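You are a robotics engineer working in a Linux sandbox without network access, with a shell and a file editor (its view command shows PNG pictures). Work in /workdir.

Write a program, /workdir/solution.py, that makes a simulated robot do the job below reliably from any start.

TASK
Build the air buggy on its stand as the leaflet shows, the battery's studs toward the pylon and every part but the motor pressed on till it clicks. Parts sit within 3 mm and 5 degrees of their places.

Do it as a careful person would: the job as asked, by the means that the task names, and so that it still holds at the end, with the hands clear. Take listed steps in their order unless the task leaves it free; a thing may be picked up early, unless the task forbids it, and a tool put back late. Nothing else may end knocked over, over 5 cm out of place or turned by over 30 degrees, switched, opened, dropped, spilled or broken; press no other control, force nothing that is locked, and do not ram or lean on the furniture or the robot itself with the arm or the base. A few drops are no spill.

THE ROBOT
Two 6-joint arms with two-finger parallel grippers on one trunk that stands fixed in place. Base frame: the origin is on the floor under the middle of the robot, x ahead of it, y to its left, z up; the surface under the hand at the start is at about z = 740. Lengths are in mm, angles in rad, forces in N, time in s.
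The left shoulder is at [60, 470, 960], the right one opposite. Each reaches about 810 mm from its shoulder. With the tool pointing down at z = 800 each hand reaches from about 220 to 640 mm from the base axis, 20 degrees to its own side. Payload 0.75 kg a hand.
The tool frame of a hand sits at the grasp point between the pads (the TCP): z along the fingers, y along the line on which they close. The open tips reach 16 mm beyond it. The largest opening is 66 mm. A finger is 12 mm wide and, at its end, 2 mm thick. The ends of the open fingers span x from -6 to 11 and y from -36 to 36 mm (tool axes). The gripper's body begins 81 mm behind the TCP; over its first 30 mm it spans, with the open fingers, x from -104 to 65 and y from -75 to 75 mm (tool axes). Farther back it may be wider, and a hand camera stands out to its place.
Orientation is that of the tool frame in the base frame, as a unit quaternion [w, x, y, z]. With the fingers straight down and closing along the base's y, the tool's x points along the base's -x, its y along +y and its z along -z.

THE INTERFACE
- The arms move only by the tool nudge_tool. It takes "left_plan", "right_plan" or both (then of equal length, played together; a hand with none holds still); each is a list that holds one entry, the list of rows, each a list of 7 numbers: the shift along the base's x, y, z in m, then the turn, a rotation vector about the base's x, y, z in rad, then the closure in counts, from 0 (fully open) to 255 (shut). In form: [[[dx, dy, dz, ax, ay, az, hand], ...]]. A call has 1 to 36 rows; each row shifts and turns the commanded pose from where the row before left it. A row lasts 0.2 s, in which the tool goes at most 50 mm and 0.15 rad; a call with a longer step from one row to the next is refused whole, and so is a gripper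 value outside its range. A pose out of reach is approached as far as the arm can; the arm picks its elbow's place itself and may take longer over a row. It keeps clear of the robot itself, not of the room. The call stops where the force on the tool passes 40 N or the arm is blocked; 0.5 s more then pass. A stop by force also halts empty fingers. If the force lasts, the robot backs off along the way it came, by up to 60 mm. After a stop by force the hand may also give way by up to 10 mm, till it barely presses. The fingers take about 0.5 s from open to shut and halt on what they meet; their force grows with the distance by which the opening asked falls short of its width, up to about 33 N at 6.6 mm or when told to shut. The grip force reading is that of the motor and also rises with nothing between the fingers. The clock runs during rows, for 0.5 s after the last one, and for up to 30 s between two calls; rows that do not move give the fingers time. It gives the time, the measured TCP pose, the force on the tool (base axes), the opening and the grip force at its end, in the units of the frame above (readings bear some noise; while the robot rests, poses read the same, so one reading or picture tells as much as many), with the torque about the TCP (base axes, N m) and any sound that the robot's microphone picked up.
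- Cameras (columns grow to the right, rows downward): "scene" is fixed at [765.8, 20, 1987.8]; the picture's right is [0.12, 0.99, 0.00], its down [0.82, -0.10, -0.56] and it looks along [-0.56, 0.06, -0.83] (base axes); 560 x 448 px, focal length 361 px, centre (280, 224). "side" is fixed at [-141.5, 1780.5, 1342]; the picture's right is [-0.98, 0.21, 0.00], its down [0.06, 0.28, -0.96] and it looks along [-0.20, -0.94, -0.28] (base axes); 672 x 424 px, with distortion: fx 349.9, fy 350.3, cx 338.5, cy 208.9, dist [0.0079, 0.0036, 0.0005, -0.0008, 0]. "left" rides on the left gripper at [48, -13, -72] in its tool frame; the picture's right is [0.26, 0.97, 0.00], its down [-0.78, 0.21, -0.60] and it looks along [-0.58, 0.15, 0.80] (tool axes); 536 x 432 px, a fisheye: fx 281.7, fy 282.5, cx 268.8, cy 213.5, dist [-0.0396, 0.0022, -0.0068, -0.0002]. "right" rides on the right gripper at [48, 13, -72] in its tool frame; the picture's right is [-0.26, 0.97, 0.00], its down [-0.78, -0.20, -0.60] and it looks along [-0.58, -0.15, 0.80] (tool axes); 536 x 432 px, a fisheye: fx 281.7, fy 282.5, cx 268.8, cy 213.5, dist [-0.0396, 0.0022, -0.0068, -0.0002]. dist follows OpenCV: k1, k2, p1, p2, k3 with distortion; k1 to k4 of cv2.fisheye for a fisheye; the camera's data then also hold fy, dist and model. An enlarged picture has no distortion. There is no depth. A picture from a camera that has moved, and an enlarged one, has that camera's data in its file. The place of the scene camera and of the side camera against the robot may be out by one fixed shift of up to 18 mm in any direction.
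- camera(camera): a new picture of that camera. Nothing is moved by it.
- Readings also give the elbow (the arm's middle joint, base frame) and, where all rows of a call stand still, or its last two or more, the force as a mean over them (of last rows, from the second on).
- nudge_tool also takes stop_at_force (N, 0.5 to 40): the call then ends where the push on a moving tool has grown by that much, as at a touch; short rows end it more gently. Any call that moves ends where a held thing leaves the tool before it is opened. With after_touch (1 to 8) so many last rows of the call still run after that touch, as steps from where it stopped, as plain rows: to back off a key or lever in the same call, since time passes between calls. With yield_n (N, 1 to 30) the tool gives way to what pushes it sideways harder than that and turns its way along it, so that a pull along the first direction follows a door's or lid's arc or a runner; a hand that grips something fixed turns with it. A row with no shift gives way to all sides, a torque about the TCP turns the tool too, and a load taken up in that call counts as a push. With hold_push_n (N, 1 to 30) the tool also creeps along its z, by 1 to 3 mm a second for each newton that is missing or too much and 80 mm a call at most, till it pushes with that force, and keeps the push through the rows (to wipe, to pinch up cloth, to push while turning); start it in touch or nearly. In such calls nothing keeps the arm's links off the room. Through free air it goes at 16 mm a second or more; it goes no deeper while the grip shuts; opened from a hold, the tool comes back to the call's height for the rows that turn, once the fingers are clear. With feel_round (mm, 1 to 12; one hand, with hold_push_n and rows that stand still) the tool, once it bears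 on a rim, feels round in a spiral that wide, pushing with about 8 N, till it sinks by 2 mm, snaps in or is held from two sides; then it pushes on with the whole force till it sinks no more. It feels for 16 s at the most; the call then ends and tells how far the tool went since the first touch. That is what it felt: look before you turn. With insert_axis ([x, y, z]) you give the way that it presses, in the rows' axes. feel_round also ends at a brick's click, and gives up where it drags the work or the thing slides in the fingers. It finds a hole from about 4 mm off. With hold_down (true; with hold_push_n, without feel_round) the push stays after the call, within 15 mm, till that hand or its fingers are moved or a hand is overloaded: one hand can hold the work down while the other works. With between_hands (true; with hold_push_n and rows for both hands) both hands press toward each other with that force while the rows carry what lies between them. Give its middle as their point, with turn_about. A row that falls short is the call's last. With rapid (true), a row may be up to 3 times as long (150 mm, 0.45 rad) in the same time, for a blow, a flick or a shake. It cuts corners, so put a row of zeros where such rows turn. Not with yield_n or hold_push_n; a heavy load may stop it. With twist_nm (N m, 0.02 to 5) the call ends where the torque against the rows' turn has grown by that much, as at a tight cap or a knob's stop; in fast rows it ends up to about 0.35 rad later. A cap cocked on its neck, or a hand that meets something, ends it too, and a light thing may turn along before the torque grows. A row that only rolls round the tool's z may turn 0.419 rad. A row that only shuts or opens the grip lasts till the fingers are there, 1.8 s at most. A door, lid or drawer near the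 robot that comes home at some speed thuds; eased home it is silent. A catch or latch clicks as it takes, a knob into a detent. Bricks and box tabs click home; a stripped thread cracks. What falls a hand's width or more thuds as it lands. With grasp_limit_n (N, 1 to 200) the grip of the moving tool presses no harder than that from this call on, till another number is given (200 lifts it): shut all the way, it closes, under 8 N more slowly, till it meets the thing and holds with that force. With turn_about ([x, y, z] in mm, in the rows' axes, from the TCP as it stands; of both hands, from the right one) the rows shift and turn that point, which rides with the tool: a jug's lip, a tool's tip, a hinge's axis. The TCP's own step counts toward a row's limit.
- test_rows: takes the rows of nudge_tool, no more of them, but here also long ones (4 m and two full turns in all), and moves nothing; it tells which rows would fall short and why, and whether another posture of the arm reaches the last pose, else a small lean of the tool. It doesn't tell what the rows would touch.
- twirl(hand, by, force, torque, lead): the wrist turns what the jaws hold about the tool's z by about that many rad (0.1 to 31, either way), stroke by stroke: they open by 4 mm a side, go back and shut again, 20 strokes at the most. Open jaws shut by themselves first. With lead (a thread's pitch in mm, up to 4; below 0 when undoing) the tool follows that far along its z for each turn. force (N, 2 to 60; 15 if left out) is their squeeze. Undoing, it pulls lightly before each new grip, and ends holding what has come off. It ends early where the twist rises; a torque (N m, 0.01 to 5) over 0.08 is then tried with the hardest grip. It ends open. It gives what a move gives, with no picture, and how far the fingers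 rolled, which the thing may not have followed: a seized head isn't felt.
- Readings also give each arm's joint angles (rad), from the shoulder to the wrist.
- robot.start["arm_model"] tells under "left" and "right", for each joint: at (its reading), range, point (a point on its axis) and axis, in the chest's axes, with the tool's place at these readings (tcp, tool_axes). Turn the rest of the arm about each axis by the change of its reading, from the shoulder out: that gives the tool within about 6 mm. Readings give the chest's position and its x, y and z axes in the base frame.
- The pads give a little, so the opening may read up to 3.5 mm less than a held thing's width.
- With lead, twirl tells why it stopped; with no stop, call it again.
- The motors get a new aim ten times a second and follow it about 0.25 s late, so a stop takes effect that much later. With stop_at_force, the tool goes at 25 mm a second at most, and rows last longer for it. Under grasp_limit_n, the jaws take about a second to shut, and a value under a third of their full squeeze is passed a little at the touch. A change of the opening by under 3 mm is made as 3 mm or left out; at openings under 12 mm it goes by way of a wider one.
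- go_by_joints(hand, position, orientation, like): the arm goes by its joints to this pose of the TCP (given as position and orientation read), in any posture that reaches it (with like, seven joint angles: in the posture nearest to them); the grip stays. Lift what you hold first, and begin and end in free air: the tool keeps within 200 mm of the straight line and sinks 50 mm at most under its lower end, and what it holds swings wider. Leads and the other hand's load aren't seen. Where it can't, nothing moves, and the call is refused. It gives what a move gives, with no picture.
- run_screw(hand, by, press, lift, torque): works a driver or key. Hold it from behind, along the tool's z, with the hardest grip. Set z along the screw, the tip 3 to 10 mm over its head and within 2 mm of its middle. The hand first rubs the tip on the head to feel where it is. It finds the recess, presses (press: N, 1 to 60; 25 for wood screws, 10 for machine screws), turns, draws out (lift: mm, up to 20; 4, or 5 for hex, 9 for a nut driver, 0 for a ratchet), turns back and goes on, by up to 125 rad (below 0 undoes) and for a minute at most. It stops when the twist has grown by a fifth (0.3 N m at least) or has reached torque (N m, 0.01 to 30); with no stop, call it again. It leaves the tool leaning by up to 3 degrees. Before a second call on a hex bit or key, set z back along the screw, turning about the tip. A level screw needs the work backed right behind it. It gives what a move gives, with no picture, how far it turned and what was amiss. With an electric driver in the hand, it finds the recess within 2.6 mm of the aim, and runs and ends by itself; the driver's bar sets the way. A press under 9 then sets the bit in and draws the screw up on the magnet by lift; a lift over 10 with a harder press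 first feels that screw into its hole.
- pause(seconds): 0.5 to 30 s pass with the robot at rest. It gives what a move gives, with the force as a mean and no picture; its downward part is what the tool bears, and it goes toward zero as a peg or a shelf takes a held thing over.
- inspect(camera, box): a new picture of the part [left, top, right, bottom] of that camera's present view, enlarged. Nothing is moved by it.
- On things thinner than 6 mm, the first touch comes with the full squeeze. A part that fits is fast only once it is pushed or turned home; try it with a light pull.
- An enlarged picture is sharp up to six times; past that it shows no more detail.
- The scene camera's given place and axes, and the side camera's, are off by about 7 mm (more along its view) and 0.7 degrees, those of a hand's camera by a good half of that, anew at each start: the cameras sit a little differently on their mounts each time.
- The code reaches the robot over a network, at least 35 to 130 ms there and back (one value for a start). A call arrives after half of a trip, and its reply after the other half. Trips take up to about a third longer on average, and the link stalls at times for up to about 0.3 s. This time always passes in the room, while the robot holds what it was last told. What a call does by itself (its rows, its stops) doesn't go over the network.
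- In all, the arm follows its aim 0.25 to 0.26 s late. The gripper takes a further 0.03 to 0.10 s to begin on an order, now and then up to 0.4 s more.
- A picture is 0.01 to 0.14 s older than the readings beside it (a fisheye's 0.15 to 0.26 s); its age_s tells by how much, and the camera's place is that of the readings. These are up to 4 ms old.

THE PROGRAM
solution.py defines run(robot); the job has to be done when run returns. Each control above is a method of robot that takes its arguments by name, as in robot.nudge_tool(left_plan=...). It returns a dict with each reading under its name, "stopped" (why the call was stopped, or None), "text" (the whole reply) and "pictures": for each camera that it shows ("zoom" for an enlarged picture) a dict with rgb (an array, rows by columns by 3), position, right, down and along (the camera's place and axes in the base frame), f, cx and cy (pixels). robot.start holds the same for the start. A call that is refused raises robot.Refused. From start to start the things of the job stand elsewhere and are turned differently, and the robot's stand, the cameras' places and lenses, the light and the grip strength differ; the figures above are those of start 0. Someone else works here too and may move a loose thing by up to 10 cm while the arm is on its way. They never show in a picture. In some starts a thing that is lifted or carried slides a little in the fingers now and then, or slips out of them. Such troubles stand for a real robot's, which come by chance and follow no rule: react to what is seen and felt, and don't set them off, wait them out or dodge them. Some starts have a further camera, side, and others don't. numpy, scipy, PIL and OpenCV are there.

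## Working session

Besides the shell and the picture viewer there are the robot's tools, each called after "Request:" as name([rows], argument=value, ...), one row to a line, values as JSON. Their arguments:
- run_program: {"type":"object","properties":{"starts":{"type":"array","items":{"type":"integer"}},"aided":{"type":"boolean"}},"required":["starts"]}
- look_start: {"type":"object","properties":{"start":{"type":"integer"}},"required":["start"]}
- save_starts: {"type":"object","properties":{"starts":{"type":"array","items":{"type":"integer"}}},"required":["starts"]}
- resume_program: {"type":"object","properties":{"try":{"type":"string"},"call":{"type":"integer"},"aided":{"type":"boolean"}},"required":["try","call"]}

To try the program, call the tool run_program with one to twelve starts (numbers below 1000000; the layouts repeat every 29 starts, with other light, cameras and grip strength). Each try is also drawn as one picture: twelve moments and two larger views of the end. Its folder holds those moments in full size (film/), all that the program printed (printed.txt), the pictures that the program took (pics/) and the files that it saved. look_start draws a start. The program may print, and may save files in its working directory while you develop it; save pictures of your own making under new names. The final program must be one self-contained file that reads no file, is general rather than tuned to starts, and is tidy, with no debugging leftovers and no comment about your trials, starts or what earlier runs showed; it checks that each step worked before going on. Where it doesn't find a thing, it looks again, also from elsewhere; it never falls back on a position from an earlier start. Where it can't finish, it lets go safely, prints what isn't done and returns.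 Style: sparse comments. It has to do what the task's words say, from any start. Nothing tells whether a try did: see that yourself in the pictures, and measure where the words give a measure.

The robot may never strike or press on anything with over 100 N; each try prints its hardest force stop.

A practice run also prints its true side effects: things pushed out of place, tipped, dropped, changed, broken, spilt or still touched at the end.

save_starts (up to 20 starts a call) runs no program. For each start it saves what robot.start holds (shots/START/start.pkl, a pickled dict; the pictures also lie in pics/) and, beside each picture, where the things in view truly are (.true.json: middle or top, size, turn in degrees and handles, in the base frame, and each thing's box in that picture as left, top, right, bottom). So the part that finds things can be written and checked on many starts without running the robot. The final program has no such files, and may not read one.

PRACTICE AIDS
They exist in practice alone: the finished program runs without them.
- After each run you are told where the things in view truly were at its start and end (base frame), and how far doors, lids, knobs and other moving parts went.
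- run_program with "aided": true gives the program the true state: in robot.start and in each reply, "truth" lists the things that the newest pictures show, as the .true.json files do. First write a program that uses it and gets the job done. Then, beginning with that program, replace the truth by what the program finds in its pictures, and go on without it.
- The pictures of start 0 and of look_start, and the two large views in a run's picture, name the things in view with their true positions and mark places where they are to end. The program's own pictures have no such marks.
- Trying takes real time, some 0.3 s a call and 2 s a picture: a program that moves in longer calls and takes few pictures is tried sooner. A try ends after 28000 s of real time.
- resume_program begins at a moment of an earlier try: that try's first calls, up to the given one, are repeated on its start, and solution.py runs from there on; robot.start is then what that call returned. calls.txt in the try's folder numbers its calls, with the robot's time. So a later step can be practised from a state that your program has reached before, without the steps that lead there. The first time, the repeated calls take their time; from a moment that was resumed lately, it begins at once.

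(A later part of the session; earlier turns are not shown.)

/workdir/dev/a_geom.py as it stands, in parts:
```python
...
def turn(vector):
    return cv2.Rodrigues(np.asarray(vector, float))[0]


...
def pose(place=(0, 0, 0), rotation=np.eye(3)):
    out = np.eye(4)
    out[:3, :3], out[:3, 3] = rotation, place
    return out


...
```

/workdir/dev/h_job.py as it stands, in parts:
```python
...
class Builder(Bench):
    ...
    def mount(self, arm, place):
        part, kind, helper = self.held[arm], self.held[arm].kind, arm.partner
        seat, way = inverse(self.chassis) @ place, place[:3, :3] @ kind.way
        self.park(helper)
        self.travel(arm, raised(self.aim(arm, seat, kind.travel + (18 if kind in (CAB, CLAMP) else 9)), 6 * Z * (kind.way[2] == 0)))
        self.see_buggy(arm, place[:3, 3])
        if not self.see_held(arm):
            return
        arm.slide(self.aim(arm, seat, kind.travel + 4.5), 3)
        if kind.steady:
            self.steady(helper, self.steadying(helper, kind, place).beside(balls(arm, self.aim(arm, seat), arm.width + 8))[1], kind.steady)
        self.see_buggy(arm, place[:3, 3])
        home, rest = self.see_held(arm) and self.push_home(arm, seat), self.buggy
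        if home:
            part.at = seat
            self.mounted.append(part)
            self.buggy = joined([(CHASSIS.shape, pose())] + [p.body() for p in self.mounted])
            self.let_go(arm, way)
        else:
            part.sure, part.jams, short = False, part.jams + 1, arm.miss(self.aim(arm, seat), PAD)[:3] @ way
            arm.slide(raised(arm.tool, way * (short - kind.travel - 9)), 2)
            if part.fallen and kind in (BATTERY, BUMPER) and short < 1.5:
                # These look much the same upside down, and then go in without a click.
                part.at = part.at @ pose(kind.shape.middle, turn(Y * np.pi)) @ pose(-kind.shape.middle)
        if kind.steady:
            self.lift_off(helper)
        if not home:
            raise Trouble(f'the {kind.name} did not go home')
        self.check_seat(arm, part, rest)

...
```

```bash
cd /workdir; ./lg2 038_start52 0 1900 '\] (in|bear|buggy|steady|shut|part|plan|try) ' | head -70; ./lg2 038_start52 0 1100 | grep -c . 
```

```text
[905 p0 13s] CHECKPOINT 905 bumper
[910 p1 16s] review 0.74 [0.22 -0.14 -0.05 -0.08 0.03 1.1]
[916 p3 19s] found bumper 0.92 [426.38 -208.39 765.03] [-0.02 0. 1.]
[920 p27 21s] examine bumper [0.41 0.41 0.38 0.37 0.32 0.32 0.31 0.31] [426.93 -208.5 764.31] [-0. 0. 1.]
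[924 p35 23s] examine bumper [0.85 0.85 0.79 0.79 0.61] [427.59 -208.99 764.38] [0. 0. 1.]
[928 p40 26s] examine bumper [1.17 1.17 1.1 1.09 0.94] [426.69 -208.39 765.] [-0. -0.01 1.]
[928 p40 27s] do rP0
[948 p42 36s] do rS0
[989 p48 65s] seated 0 -0.91 [1.18 0.63 -0.] [-0.12 0.35 0.23] [-0.7 0.5 0.]
[993 p48 69s] TROUBLE the bumper did not go home
[995 p48 71s] do rR0
[1006 p50 81s] down [0.31 -0.52 0.06 -0.21 -0.09 -0.23] [-0.3 -0.6 6.8]
[1014 p74 85s] examine bumper [0.38 0.38 0.38 0.38 0.25 0.25 0.25 0.25] [318.22 -1.44 764.91] [0.01 -0. 1.]
[1022 p82 91s] examine bumper [0.83 0.83 0.8 0.8] [318.25 -1.75 763.8] [0.01 -0.01 1.]
[1029 p86 96s] examine bumper [1.31 1.31 1.26 1.26] [318.05 -1.08 764.52] [0. -0. 1.]
[1029 p86 96s] do rP0
[1044 p88 103s] do rS1
[1079 p94 131s] seated 0 1.36 [0.06 0.59 -0.] [-0.04 0.27 -0.13] [-2.8 -2.4 -0.8]
[1083 p94 136s] TROUBLE the bumper did not go home
[1085 p94 138s] do rR0
[1097 p96 149s] down [-0.14 -0.85 0.08 -0.15 0.15 -0.18] [1.8 4.8 6.5]
[1105 p120 152s] examine bumper [0.38 0.38 0.37 0.37 0.25 0.25 0.25 0.25] [319.06 -0.81 765.23] [0.01 -0. 1.]
[1113 p128 158s] examine bumper [0.83 0.83 0.8 0.8] [318.81 -1.3 763.81] [0.01 -0.01 1.]
[1120 p132 162s] examine bumper [1.31 1.31 1.25 1.25] [318.87 -0.4 764.75] [0. -0. 1.]
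[1120 p132 163s] do rP0
[1143 p134 171s] do rS0
[1191 p140 212s] seated 0 -0.34 [0.44 0.27 0.] [-0.16 0.26 0.11] [1. 1.4 -1.]
[1195 p140 217s] TROUBLE the bumper did not go home
[1197 p140 218s] do rR0
[1209 p142 233s] down [-0.51 -0.29 -0.12 -0.02 0.05 0.15] [1.5 2.8 11.4]
[1216 p166 237s] examine bumper [0.48 0.48 0.47 0.47 0.25 0.25 0.25 0.25] [318.35 -2.5 764.91] [-0.01 0. 1.]
[1223 p174 242s] examine bumper [0.96 0.96 0.93 0.93] [319.09 -2.41 764.04] [-0. 0.01 1.]
[1228 p178 245s] examine bumper [1.4 1.4 1.35 1.35] [317.78 -2.8 763.83] [-0.01 -0. 1.]
[1228 p178 246s] do rP0
[1251 p180 257s] do rS1
[1300 p186 291s] seated 0 -1.03 [0.73 -0.26 -0.] [-0.08 0.02 0.16] [0.5 -0.8 -0.2]
[1304 p186 295s] TROUBLE the bumper did not go home
[1306 p186 297s] do rR1
[1317 p188 306s] down [-0.73 -0.58 0.1 0.03 -0.05 0.14] [3.2 4.5 6.]
[1325 p212 309s] examine bumper [0.39 0.39 0.38 0.38 0.25 0.25 0.25 0.25] [319.31 -0.99 765.02] [0.01 -0. 1.]
[1333 p220 314s] examine bumper [0.84 0.84 0.81 0.81] [319.11 -1.12 763.19] [0.01 -0.01 1.]
[1340 p224 319s] examine bumper [1.31 1.31 1.26 1.26] [319.5 -0.6 765.03] [0. -0.01 1.]
[1340 p224 320s] do rP10
[1353 p226 326s] do rS10
[1399 p232 358s] seated 0 -0.71 [1.11 -0.04 0.] [-0.59 0.08 0.45] [-0.8 -1.3 1.7]
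[1403 p232 363s] TROUBLE the bumper did not go home
[1405 p232 365s] do rR11
[1416 p234 375s] down [-0.81 -0.45 -0.51 -0.3 0.02 0.28] [2.6 1.5 7.2]
[1423 p258 379s] examine bumper [0.49 0.49 0.48 0.48 0.32 0.32 0.32 0.32] [345.37 23.52 764.65] [-0. 0. 1.]
[1430 p266 384s] examine bumper [0.94 0.94 0.91 0.91] [346.17 23.54 764.33] [-0.01 0.01 1.]
[1434 p270 386s] examine bumper [1.39 1.39 1.34 1.34] [344.98 23.59 763.9] [0.01 0. 1.]
[1434 p270 386s] do rP20
[1453 p272 396s] do rS20
[1498 p278 429s] seated 0 -0.97 [1.7 0.42 0.] [-0.04 0.05 0.56] [1.8 1.5 1.4]
[1502 p278 435s] TROUBLE the bumper did not go home
[1504 p278 436s] do rR19
[1516 p280 449s] down [-0.79 -0.8 -0.2 -0.3 0.06 0.28] [-2.5 -6.8 6.3]
[1524 p304 453s] examine bumper [0.51 0.51 0.5 0.5 0.4 0.4 0.4 0.4] [344.79 23.67 764.94] [-0. 0. 1.]
[1531 p312 458s] examine bumper [0.98 0.98 0.94 0.94] [345.1 23.67 764.1] [-0.01 0.01 1.]
[1538 p316 464s] examine bumper [1.46 1.46 1.39 1.39] [344.91 24.09 764.91] [-0. 0. 1.]
[1538 p316 464s] do rP20
[1559 p318 475s] do rS19
[1603 p324 510s] seated 0 0.57 [-0.57 -0.82 0.] [0.17 -0.47 0.1] [-4.1 -3.9 -1.1]
[1607 p324 515s] TROUBLE the bumper did not go home
[1609 p324 517s] do rR20
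[1613 p324 526s] TEXT stopped in row 30 (right hand): the held thing left the tool; the commanded pose is now the measured on
[1613 p324 526s] TROUBLE the right arm was stopped: stopped in row 30 (right hand): the held thing left the tool; the command
[1621 p325 530s] review 0.76 [-0.48 1.1 -0.02 0.03 0.11 -0.07]
[1627 p327 532s] found bumper 0.78 [335.99 49.6 764.83] [-0.01 0. 1.]
[1631 p351 534s] examine bumper [0.37 0.37 0.34 0.34 0.33 0.33 0.29 0.29] [335.98 49.3 765.31] [-0.01 0. 1.]
82
```

```bash
cd /workdir; ./ed 037_start52:880 x_up.txt <<'E' 2>&1 | tail -1
sub('h_job.py',("part.at = part.at @ pose(kind.shape.middle, turn(Y * np.pi)) @ pose(-kind.shape.middle)","part.at, part.sure = part.at @ pose(kind.shape.middle, turn(Y * np.pi)) @ pose(-kind.shape.middle), True"))
E
./lg2 038_start52 1600 1613 | cut -c1-200; grep -h "held thing" runs/038_start52/log.txt | cut -c1-400 | head -3
```

```text
1954 lines
[1600 p324 507s] bear 22 -0.83 [-0.41 -0.82 0.] [-0.07 -0.31 0.07] [-0.3 -1. 25.8]
[1601 p324 508s] bear 25 -0.93 [-0.37 -0.8 0.] [-0.01 -0.42 0.04] [-4.8 -4.6 26.]
[1602 p324 509s] bear 28 -1.02 [-0.37 -0.9 0.01] [-0.02 -0.42 0.03] [3.8 0.9 33.3]
[1603 p324 510s] seated 0 0.57 [-0.57 -0.82 0.] [0.17 -0.47 0.1] [-4.1 -3.9 -1.1]
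[1607 p324 515s] TROUBLE the bumper did not go home
[1609 p324 517s] plan bumper 18.59
[1609 p324 517s] do rR20
[1613 p324 526s] TEXT stopped in row 30 (right hand): the held thing left the tool; the commanded pose is now the measured on
[1613 p324 526s] TROUBLE the right arm was stopped: stopped in row 30 (right hand): the held thing left the tool; the command
[1613 p324 526s] TEXT stopped in row 30 (right hand): the held thing left the tool; the commanded pose is now the measured one
[1613 p324 526s] TROUBLE the right arm was stopped: stopped in row 30 (right hand): the held thing left the tool; the commanded pose is now the measured one
```

Request:
resume_program(try="037_start52", call=903)

```text
start 52: the program ran to its end; ended at 2480 s after 497 calls; force stops 0; side effects: none; picture: runs/039_start52/film.png
truly, at the start (base frame, mm): buggy motor middle [450.0, -230.0, 780.0], turned 0.0 degrees; buggy wheel middle [335.0, 177.0, 786.0], turned -90.0 degrees; buggy wheel middle [335.0, 101.0, 786.0], turned -90.0 degrees; buggy wheel middle [397.0, 177.0, 786.0], turned -90.0 degrees; buggy wheel middle [397.0, 101.0, 786.0], turned -90.0 degrees; motor pylon middle [520.0, -240.0, 791.0], turned -90.0 degrees; motor clamp middle [450.0, -315.0, 773.0], turned -90.0 degrees; buggy propeller middle [520.0, -320.0, 785.0], turned -90.0 degrees; purple block battery middle [375.0, -245.0, 774.0], turned -90.0 degrees; buggy cab middle [500.0, 140.0, 788.0], turned -90.0 degrees; roof beacon middle [385.0, -325.0, 783.0], turned -90.0 degrees; buggy switch middle [315.0, -240.0, 780.0], turned -90.0 degrees; buggy bumper middle [320.0, -315.0, 772.0], turned 0.0 degrees; rear right axle middle [398.0, -17.0, 787.0], turned to 0.0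 degrees (shut 0.0, open 360.0); buggy chassis middle [430.0, -81.0, 795.0], turned -90.0 degrees; front right axle middle [398.0, -133.0, 787.0], turned to 0.0 degrees (shut 0.0, open 360.0)
truly, at the end (base frame, mm): buggy motor middle [450.0, -231.0, 780.0], turned 0.0 degrees; buggy wheel middle [393.0, -132.0, 787.0], turned -90.0 degrees; buggy wheel middle [466.0, -132.0, 787.0], turned -90.0 degrees; buggy wheel middle [393.0, -16.0, 787.0], turned 90.0 degrees; buggy wheel middle [466.0, -16.0, 787.0], turned -90.0 degrees; motor pylon middle [612.0, -152.0, 768.0], turned -3.0 degrees; motor clamp middle [450.0, -315.0, 773.0], turned -90.0 degrees; buggy propeller middle [520.0, -319.0, 785.0], turned -90.0 degrees; buggy cab middle [430.0, -74.0, 821.0], turned -90.0 degrees; roof beacon middle [385.0, -325.0, 783.0], turned -90.0 degrees; buggy switch middle [430.0, -128.0, 812.0], turned 90.0 degrees; buggy bumper middle [430.0, -163.0, 804.0], turned -89.0 degrees; buggy chassis middle [430.0, -80.0, 795.0], turned -90.0 degrees
truly, parts that move: rear right axle turns from 0 (shut) to 360 (open) degrees: 0 at the start, 0 to 60.3 on the way, 60.2 at the end; front right axle turns from 0 (shut) to 360 (open) degrees: 0 at the start, -8.8 to 0 on the way, -8.8 at the end; front left axle turns from 0 (shut) to 360 (open) degrees: 4.2 at the start, 4.2 to 4.3 on the way, 4.3 at the end; rear left axle turns from 0 (shut) to 360 (open) degrees: 90.8 at the start, 90.8 to 90.8 on the way, 90.8 at the end
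Stopped because the pylon is not to be seen. Not fitted: pylon, motor, clamp, propeller, beacon
```

```bash
cd /workdir; ls runs | tail -20; wc -l dev/*.py
```

```text
032_start17
032_start8
033_start17
034_start38
034_start40
034_start41
034_start44
034_start45
034_start47
034_start48
034_start50
034_start51
034_start52
034_start53
034_start54
035_start17
036_start52
037_start52
038_start52
039_start52
   228 dev/a_geom.py
   168 dev/b_vision.py
    12 dev/build.py
   162 dev/c_models.py
    42 dev/d_kin.py
    32 dev/dims.py
    73 dev/dry.py
   189 dev/e_arm.py
   238 dev/f_plan.py
   387 dev/g_scene.py
   452 dev/h_job.py
    26 dev/lib.py
    32 dev/look.py
    26 dev/offline.py
    10 dev/plot.py
    15 dev/rest_test.py
     8 dev/sub.py
    14 dev/tr.py
    21 dev/why.py
    63 dev/z_debug.py
  2198 total
```

```bash
cd /workdir; cat dev/g_scene.py
```

```text
# ---------------------------------------------------------------- knowing where things are

COLOURS = {  # hue in degrees, saturation and value: from, to
    'green': (75, 148, 0.2, 1, 0.2, 1), 'wood': (15, 55, 0.15, 0.7, 0.3, 1), 'purple': (250, 330, 0.18, 1, 0.2, 1),
    'teal': (120, 190, 0.35, 1, 0.15, 1), 'red': (-20, 15, 0.43, 1, 0.16, 1), 'white': (0, 360, 0, 0.22, 0.6, 1),
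    'blue': (195, 245, 0.3, 1, 0.16, 1), 'yellow': (42, 68, 0.38, 1, 0.4, 1), 'orange': (14, 50, 0.58, 1, 0.45, 1)}
GROUND = Shape([block(600, 600, (-50, 0), True)])
FLIPS = np.array([pose(rotation=r) for r in Rotation.create_group('O').as_matrix()])


def tinted(picture, colour):
    hue, saturation, value = cv2.split(cv2.cvtColor(picture.smooth / 255, cv2.COLOR_RGB2HSV))
    limits = COLOURS[colour]
    if colour == 'teal':
        mat = hue[tinted(picture, 'green') > 0]
        limits = (np.percentile(mat, 25) + 17 if len(mat) else 135, *limits[1:])
    hue = (hue - limits[0]) % 360 + limits[0]
    return np.all([(c >= a) & (c <= b) for c, a, b in zip((hue, saturation, value), limits[::2], limits[1::2])], 0).astype(np.uint8)


def cover(picture, bodies):
    """The pixels that the (shape, pose) pairs cover, with a narrow rim."""
    mask = np.zeros(picture.limit[::-1], np.uint8)
    for shape, at in bodies:
        for solid in shape.solids:
            points = carry(inverse(picture.camera) @ at, solid.points)
            if points[:, 2].min() > 2:
                cv2.fillConvexPoly(mask, cv2.convexHull(picture.project(points).clip(-2e4, 2e4).astype(np.int32)), 1)
    return cv2.dilate(mask, np.ones((5, 5)))


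def spill(picture, part, screens):
    """How much of the part's colour lies just outside its outline, against what lies within."""
    colour, scale = tinted(picture, part.kind.colour), picture.f / size(part.middle() - picture.camera[:3, 3])
    away = cv2.distanceTransform(1 - cover(picture, [part.body()]), cv2.DIST_L2, 3) / scale
    return colour[(away > 0.7) & (away < 7) & (cover(picture, screens) == 0)].sum() / (colour[away == 0].sum() + 1)


def blobs(picture, colour, height, screens, anywhere=False):
    """Where the patches of the colour lie, on the mat or anywhere, taken at the given height; the largest first."""
    field = np.full(picture.limit[::-1], anywhere, np.uint8)
    green = cv2.findNonZero(cv2.erode(tinted(picture, 'green'), np.ones((7, 7))))
    if green is not None:
        cv2.fillConvexPoly(field, cv2.convexHull(green), 1)
    field &= 1 - cover(picture, screens)
    mask = cv2.morphologyEx(tinted(picture, colour) & field, cv2.MORPH_CLOSE, np.ones((7, 7)))
    _, _, stats, _ = cv2.connectedComponentsWithStats(cv2.morphologyEx(mask, cv2.MORPH_OPEN, np.ones((2, 2))))
    eye, found = picture.camera[:3, 3], []
    for (left, top, wide, high, area) in sorted(stats[1:].tolist(), key=lambda s: -s[4]):
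        ray = picture.camera[:3, :3] @ picture.ray(np.array([left + wide / 2, top + high / 2]))
        distance = (height - eye[2]) / min(ray[2], -1e-3)
        if ray[2] < -0.4 and (120 if colour == 'white' else 20) < area * (distance / picture.f) ** 2 < (4000 if anywhere else np.inf):
            found.append(eye + distance * ray)
    return found


@functools.cache
def tumbles(kind):
    """Attitudes spread over all that the part can take, without their twins."""
    rotations = Rotation.random(3000, random_state=0).as_matrix()
    return np.array([pose(rotation=r) for r in rotations if np.trace(r @ kind.twins[:, :3, :3], axis1=1, axis2=2).argmax() == 0])


def best_fit(fit, guesses, doubt, tries, good, still=False):
    """The score and the pose of the best fit. A wider search counts only where it does clearly better."""
    best = fit.best(guesses, doubt / 16, 3)[:2] if still else (-1, None)
    for widen, more in ((1, 1), (16, 5)):
        found = fit.best(guesses, widen * doubt, more * tries, 6 + more)[:2]
        best = found if found[0] > best[0] + 0.07 else best
        if best[0] > good:
            break
    return best


class Part:
    """A part, and whether it is sure which way round it lies. In a hand, its pose is in the tool frame."""

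    def __init__(self, kind, at, sure=False):
        self.kind, self.at, self.sure, self.fallen = kind, at, sure, False
        self.slid, self.seen, self.unseen, self.jams = np.zeros(3), False, 0, 0

    def body(self):
        return self.kind.shape, self.at

    def points(self):
        return carry(self.at, self.kind.shape.points)

    def middle(self):
        return carry(self.at, self.kind.shape.middle)

    def read_hub(self, picture, at, screens):
        """Turns a wheel round, and is then sure of it, if its hub in the pose `at` plainly shows a hole or none."""
        eye = carry(inverse(at), picture.camera[:3, 3])
        face = np.sign(eye[0])
        hub = carry(at, np.vstack([ring(r, face * 6.5, axis=0, sides=16) for r in (0.7, 1.4, 2, 2.6)]))
        pixels = picture.project(carry(inverse(picture.camera), hub)).astype(np.float32)
        hidden = any(shape.hides(carry(inverse(there), hub), (inverse(there) @ picture.camera)[:3, 3]).any() for shape, there in screens)
        if not hidden and abs(unit(eye - face * 6.5 * X)[0]) > 0.4 and picture.inside(pixels).all():
            dark, light = np.percentile(cv2.remap(picture.smooth[..., 0], pixels[None], None, cv2.INTER_LINEAR), (8, 92))
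            note('hub', face, dark, light, dark / light, unit(eye - face * 6.5 * X)[0], self.sure)  #dev
            if not 0.65 < dark / light < 0.8:
                self.at, self.sure = self.at @ spin(Z * np.pi * ((dark / light < 0.7) != (face < 0))), True


class Bench:
    """The arms, and what is known of the buggy and of the parts round it."""

    def __init__(self, robot):
        self.arms = [Arm(robot, name) for name in ('left', 'right')]
        for arm in self.arms:
            arm.partner = self.arms[arm is self.arms[0]]
        self.chassis = self.stand = self.lost_at = None
        self.in_doubt = False
        self.buggy, self.mounted, self.loose, self.holders, self.shunned, self.decoys = CHASSIS.shape, [], [], [], [], []
        self.held = {arm: None for arm in self.arms}
        self.floor = 765

    def things(self, but=None):
        buggy = [] if self.chassis is None else [(self.buggy, self.chassis)]
        return buggy + self.holders + [part.body() for part in self.loose if part is not but]

    def obstacles(self, but=None):
        return [(GROUND, pose([450, 0, self.floor])) if self.stand is None else (ROOM, self.stand), *self.things(but)]

    def load(self, arm):
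        return [self.held[arm].body()] if self.held[arm] else []

    def hands(self):
        return [(shape, arm.tool @ at) for arm in self.arms for shape, at in [(arm.fingers(False), pose()), *self.load(arm)]]

    def travel(self, arm, goal):
        other = arm.partner
        if arm.lost:
            arm.jump(arm.tool)
        arm.follow(route(arm, goal, self.load(arm), self.obstacles(), balls(other, other.tool, other.width), self.floor))

    def park(self, arm):
        if size(gap(arm.tool, arm.home)[:3]) > 40:
            self.travel(arm, arm.home)

    def view(self, target, distance, arm=None, bias=lambda q, sight: 0):
        """Brings the camera of a free hand to see the target past the fingers, and returns that arm."""
        options = []
        for a in [arm] if arm else [a for a in self.arms if not self.held[a]]:
            sight = ATTITUDES[:, :3, :3] @ unit(np.array([-0.3, -0.08 * SIDE[a.name], 0.95]))
            tools = raised(ATTITUDES, target - distance * sight - ATTITUDES[:, :3, :3] @ a.mount[:3, 3])
            q = np.nan_to_num(a.joints(tools))
            cost = strain(a, tools) + ((sight[:, 2] + 0.9).clip(0) / 0.12) ** 2 + bias(q, sight) + (0 if arm else 0.15 * size(q - a.q) ** 2)
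            cost[sight[:, 2] > -0.55] = np.inf
            options += [(cost[k], a, tools[k]) for k in np.argsort(cost)[:60] if np.isfinite(cost[k])]
        roomy = (o for o in sorted(options, key=lambda o: o[0]) if clearance([(hand(OPEN), o[2])], self.obstacles(), 30) >= 30)
        for _, a, tool in itertools.islice(roomy, 3):
            with contextlib.suppress(Blocked):
                self.park(a.partner)
                a.grip(OPEN)
                self.travel(a, tool)
                a.send([a.aim])
                return a
        return None

    def views(self, target, distance, count, bias=lambda sight: 0):
        """Yields arms whose cameras see the target from one side after another."""
        sights = []

        def cost(_, sight):
            return bias(sight) + sum(12 * np.exp(-size(sight - s) ** 2 / 0.4) for s in sights)

        for _ in range(count):
            arm = self.view(target, distance, bias=cost) or self.view(target, distance + 90, bias=cost)
            if arm:
                sights.append(unit(target - arm.camera[:3, 3]))
                yield arm

    # ------------------------------------------------------------ the chassis and the calibration

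    def find_chassis(self):
        for target in ((450, -20), (450, 110), (450, -150), (540, -20), (350, -20), (450, 240), (450, -280)):
            arm = self.view(np.r_[target, self.floor], 340)
            wide = arm and arm.photograph([np.r_[target, self.floor]], 230)
            for spot in blobs(wide, 'wood', self.floor - MAT, self.hands())[:3] if wide else ():
                picture = arm.photograph([spot], 125)
                if picture:
                    guesses = raised(turns(Z, 60), spot)
                    score, at, _ = Fit(picture, self.buggy, self.hands()).best(guesses, spread(14, 3), 3, 8)
                    if score > 0.45:
                        return at
        raise Trouble('the chassis is not to be seen')

    def calibrate(self):
        """Finds the joints' offsets and the cameras' mounts from pictures of the chassis and of the fingers."""
        self.chassis = self.find_chassis()
        self.chassis = pose(self.chassis[:3, 3], turn(Z * np.arctan2(self.chassis[1, 0], self.chassis[0, 0])))
        given, sights = [arm.mount for arm in self.arms], []
        for arm in self.arms:
            visited, fingers = [], []

            def novelty(q, _):
                return sum(5 * np.exp(-size((q - v) * [2, 2, 2, 1.5, 1.5, 0.6]) ** 2 / 1.5) for v in visited)

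            for k in range(16):
                if len(visited) == 9:
                    break
                target = carry(self.chassis, [0, (-40, 40, 0)[k % 3], 0])
                if not any(self.view(target, d, arm, novelty) for d in (205 + 15 * (k % 4), 290, 350)):
                    continue
                points = carry(self.chassis, CHASSIS.shape.points)
                picture = arm.photograph(points, 20 if len(visited) < 4 else 6)
                doubt = spread(14, 3) if len(visited) < 4 else spread(4, 1.5)
                score, at, covariance = Fit(picture, CHASSIS.shape, self.hands()).best(self.chassis, doubt, 14)
                if score > 0.5:
                    visited.append(arm.q)
                    axes = np.kron(np.eye(2), arm.camera[:3, :3])
                    sights.append((arm, arm.q, inverse(arm.camera) @ at, axes.T @ covariance @ axes + spread(0.15, 0.1)))
                    self.adjust(sights, given)
                    if len(visited) > 5 and len(fingers) < 2:
                        fingers += self.sight_fingers(arm)
            sights += fingers
            self.adjust(sights, given)
            if not fingers:
                raise Trouble(f'the {arm.name} camera cannot be calibrated')
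        self.stand = self.chassis
        self.floor = self.stand[2, 3] + MAT

    def sight_fingers(self, arm):
        arm.grip(30)
        picture = arm.photograph(carry(arm.tool, TIP + corners(5, 17, (-16, 0))), 6)
        score, at, covariance = Fit(picture, hand(arm.width, False)).best(arm.tool, spread(1.5, 1.2), 24, 6)
        axes = np.kron(np.eye(2), arm.camera[:3, :3])
        return [(arm, None, inverse(arm.camera) @ at, axes.T @ covariance @ axes + spread(0.2, 0.3))] if score > 0.45 else []

    def adjust(self, sights, given):
        own = np.r_[np.array([1.5, 1, 1, 2.5, 2, 2.5]) * DEG, [0.7] * 3, [4] * 3, [0.7 * DEG] * 3]
        belief = 1 / np.r_[own, own, 100, 100, 30, 0.002, 0.002, 1] ** 2
        for _ in range(4):
            state = [np.r_[a.offsets, a.base - a.shoulder, gap(pose(), inverse(m) @ a.mount)] for a, m in zip(self.arms, given)]
            state = np.r_[state[0], state[1], 0, 0, 0, np.cross(Z, self.chassis[:3, 2])[:2], 0]
            firm, pull = np.diag(belief), -belief * state
            for arm, q, seen, covariance in sights:
                slope, k = np.zeros((6, 36)), 15 * self.arms.index(arm)
                tool = pose() if q is None else arm.pose_at(q)
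                camera = tool @ arm.mount
                at = camera @ seen
                slope[:, k + 9:k + 15] = lever(camera, at[:3, 3])
                if q is not None:
                    slope[:, k:k + 6] = jacobian(arm.base, q + arm.offsets, (arm.mount @ seen)[:3, 3])
                    slope[:3, k + 6:k + 9], slope[:, 30:] = np.eye(3), -np.eye(6)
                axes, miss = np.kron(np.eye(2), camera[:3, :3]), gap(at, pose() if q is None else self.chassis)
                weight = np.linalg.inv(axes @ covariance @ axes.T)
                weight /= 1 + miss @ weight @ miss / 40 * (_ > 1)
                firm, pull = firm + slope.T @ weight @ slope, pull + slope.T @ weight @ miss
            step = np.linalg.solve(firm, pull)
            self.chassis = shifted(self.chassis, step[30:])
            for arm, part in zip(self.arms, (step[:15], step[15:30])):
                arm.offsets, arm.base, arm.mount = arm.offsets + part[:6], arm.base + part[6:9], arm.mount @ shifted(pose(), part[9:])

    # ------------------------------------------------------------ loose parts

    def level(self, spot):
        """The height of the mat or of the table under the spot."""
        return self.floor + (TABLE - MAT) * (BOARD.distance(np.r_[carry(inverse(self.stand), spot)[:2], MAT - 1][None])[0] > 0)

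    def identify(self, arm, spot, kinds, fallen):
        """The score and the part that explain the thing at the spot best: laid out, at rest, or leaning on something."""
        picture = arm.photograph([spot], max(k.shape.radius for k in kinds) + (18 if fallen else 12))
        eye, screens, best = arm.camera[:3, 3], self.things() + self.hands(), (0, None)

        def sighted(height):
            return eye + np.multiply.outer((height - eye[2]) / (spot[2] - eye[2]), spot - eye)

        for stage, kind in itertools.product(range(3 if fallen else 1), kinds) if picture else ():
            if best[0] > (0.72 if fallen else 1):
                break
            riders, least, middle = [kind.holder] if kind.holder and not stage else [], 5 * kind.shape.radius, kind.shape.middle
            if stage < 2:
                guesses = raised(YAWS[:, None] @ (rests(kind) if stage else kind.stored[None]), self.level(spot) * Z).reshape(-1, 4, 4)
                middles = guesses[:, :3, :3] @ middle + guesses[:, :3, 3]
                guesses, doubt = raised(guesses, sighted(middles[:, 2]) - middles), spread((6, 6, 1.5), (1.5, 1.5, 6))
            else:
                points = [p for p in sighted(self.floor + np.arange(-12, 90, 25)) if 0 < self.room_at(p) < kind.shape.radius]
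                guesses = [raised(tumbles(kind), p - tumbles(kind)[:, :3, :3] @ middle) for p in points]
                doubt = spread(8, 9)
            if len(guesses):
                coarse = Fit(picture.halved() if stage else picture, kind.shape, screens, riders, least)
                at = coarse.best(guesses, doubt, 1, (6, 12, 40)[stage])[1]
                score, at = best_fit(Fit(picture, kind.shape, screens, riders, least), at, spread(1.5, 2.5), 8, 0.66)
                part = Part(kind, at, not stage)
                sunk = self.level(part.middle()) - part.points()[:, 2].min()
                note('try', kind.name, stage, np.size(guesses) // 16, score, at[:3, 3], at[2, :3], spill(picture, part, screens), sunk)  #dev
                score -= min(spill(picture, part, screens), 0.3) + 0.02 * max(sunk - 4, 0)
                best = max(best, (score, part), key=lambda b: b[0])
        return best

    def room_at(self, point, but=None):
        return min(shape.distance(carry(inverse(at), [point]))[0] for shape, at in self.things(but))

    def missing(self):
        kinds = list(LEAFLET)
        for part in [*self.mounted, *self.loose, *filter(None, self.held.values())]:
            kinds.remove(part.kind)
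        return kinds

    def scan(self, arm, target, fallen):
        """Takes stock of the missing parts that show round the target, and returns them."""
        wide, count = arm.photograph([target], 135), len(self.loose)
        for colour in dict.fromkeys(k.colour for k in self.missing()) if wide else ():
            known = [p for p in [*self.loose, *(Part(p.kind, self.chassis @ p.at) for p in self.mounted)] if p.kind.colour == colour]
            screens = [p.body() for p in known] if fallen else self.things()
            spots = blobs(wide, colour, self.floor + 15, screens + self.hands(), fallen)[:8]
            kinds, found = [k for k in self.missing() if k.colour == colour], []
            for spot in sorted(spots, key=lambda s: size(s - target)):
                if sum(score > 0.72 for score, _ in found) < len(kinds) and all(size(spot - d) > 30 for d in self.decoys):
                    found.append(self.identify(arm, spot, list(dict.fromkeys(kinds)), fallen))
            for score, part in sorted(found, key=lambda f: -f[0]):
                if score > 0.55 and part.kind in self.missing() and all(size(part.middle() - p.middle()) > 12 for p in known):
                    note('found', part.kind.name, score, part.at[:3, 3], part.at[2, :3])  #dev
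                    if part.sure and part.kind.holder:
                        tilt = Rotation.align_vectors([Z], [part.at[:3, :3] @ part.kind.stored[2, :3]])[0].as_rotvec()
                        self.holders.append((part.kind.holder, shifted(part.at, np.r_[0, 0, 0, tilt])))
                    part.sure, part.fallen = part.sure and not fallen and part.kind not in (WHEEL, BATTERY), fallen
                    known.append(part)
                    self.loose.append(part)
        return self.loose[count:]

    def examine(self, part):
        """Looks at a loose part from several sides, to settle which way round it lies. Tells whether it is there."""
        kind, centre = part.kind, pose(part.kind.shape.middle)
        poses = [part.at] if kind is WHEEL else part.at @ centre @ FLIPS @ inverse(centre)
        options, looks = [((0.015 if part.fallen else 0.06) * (at[2, :3] @ part.at[2, :3] > 0.9), at) for at in poses], 0
        for arm in self.views(part.middle(), 215, 5, lambda sight: 30 * (kind is WHEEL) * (np.abs(sight @ part.at[:3, 0]) < 0.52)):
            picture, screens = arm.photograph(part.points(), 12), self.things(part) + self.hands()
            if picture:
                fit = Fit(picture, kind.shape, screens)
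                fits = [fit.best(at, spread(3, 3), 12 if len(options) < 9 else 3, 2) for _, at in options]
                if max(f[0] for f in fits) > 0.45:
                    options = sorted(((merit + (score - 0.4) * fit.length(at) / (10 * kind.shape.radius), at)
                                      for (merit, _), (score, at, _) in zip(options, fits)), key=lambda o: -o[0])
                    options, looks = [o for o in options if o[0] > options[0][0] - 0.25][:8], looks + 1
                    part.at, part.sure = options[0][1], kind is not WHEEL and looks == 3
                    note('examine', kind.name, np.array([o[0] for o in options]), part.at[:3, 3], part.at[2, :3])  #dev
                    if kind is WHEEL:
                        part.read_hub(picture, part.at, screens)
            if part.sure:
                return True
        part.sure = looks > 1
        return part.sure

    def lose(self, part):
        self.loose.remove(part)
        self.lost_at = part.middle()
        raise Trouble(f'the {part.kind.name} is not where it was')

    def survey(self):
        for target in carry(self.stand, [(x, y, MAT) for y in (210, -200) for x in (-60, 60)] + [(0, -130, MAT), (0, 130, MAT)]):
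            for arm in self.views(target, 270, 1) if self.missing() else ():
                self.scan(arm, target, False)

    def review(self):
        """Finds the buggy afresh. If it has moved far, the board has taken everything along."""
        for arm in self.views(self.chassis[:3, 3], 320, 4):
            picture = arm.photograph(carry(self.chassis, self.buggy.points), 40)
            doubt = spread((8, 8, 1), (0.6, 0.6, 3))
            score, at = best_fit(Fit(picture, self.buggy, self.hands()), self.chassis, doubt, 12, 0.5) if picture else (0, None)
            note('review', score, picture and gap(self.stand, at) / [1, 1, 1, DEG, DEG, DEG])  #dev
            if score > 0.4:
                self.chassis, self.in_doubt, step = at, False, gap(self.stand, at)
                if size(step[:2]) > 12:
                    move = shifted(self.stand, step * [1, 1, 0, 0, 0, 1]) @ inverse(self.stand)
                    self.stand, self.holders = move @ self.stand, [(shape, move @ there) for shape, there in self.holders]
                    for part in self.loose:
                        part.at = move @ part.at
                return
        raise Trouble('the buggy is not to be seen')

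    def search(self, near):
        """Looks for missing parts, from all sides of the point and then ever farther from it."""
        near = np.r_[near[:2], self.floor]
        grid = sorted(carry(self.stand, corners((-230, -110, 0, 110), range(-420, 421, 140), [MAT])), key=lambda t: size(t - near))
        for target, count in [(near, 3), *((t, 1) for t in grid), *((t, 3) for t in grid[:6])]:
            for arm in self.views(target, 270, count):
                for part in self.scan(arm, target, True):
                    if not self.examine(part):
                        self.loose.remove(part)
                        self.decoys += [part.middle()] * (self.level(part.middle()) < self.floor)
                if not self.missing():
                    return
```

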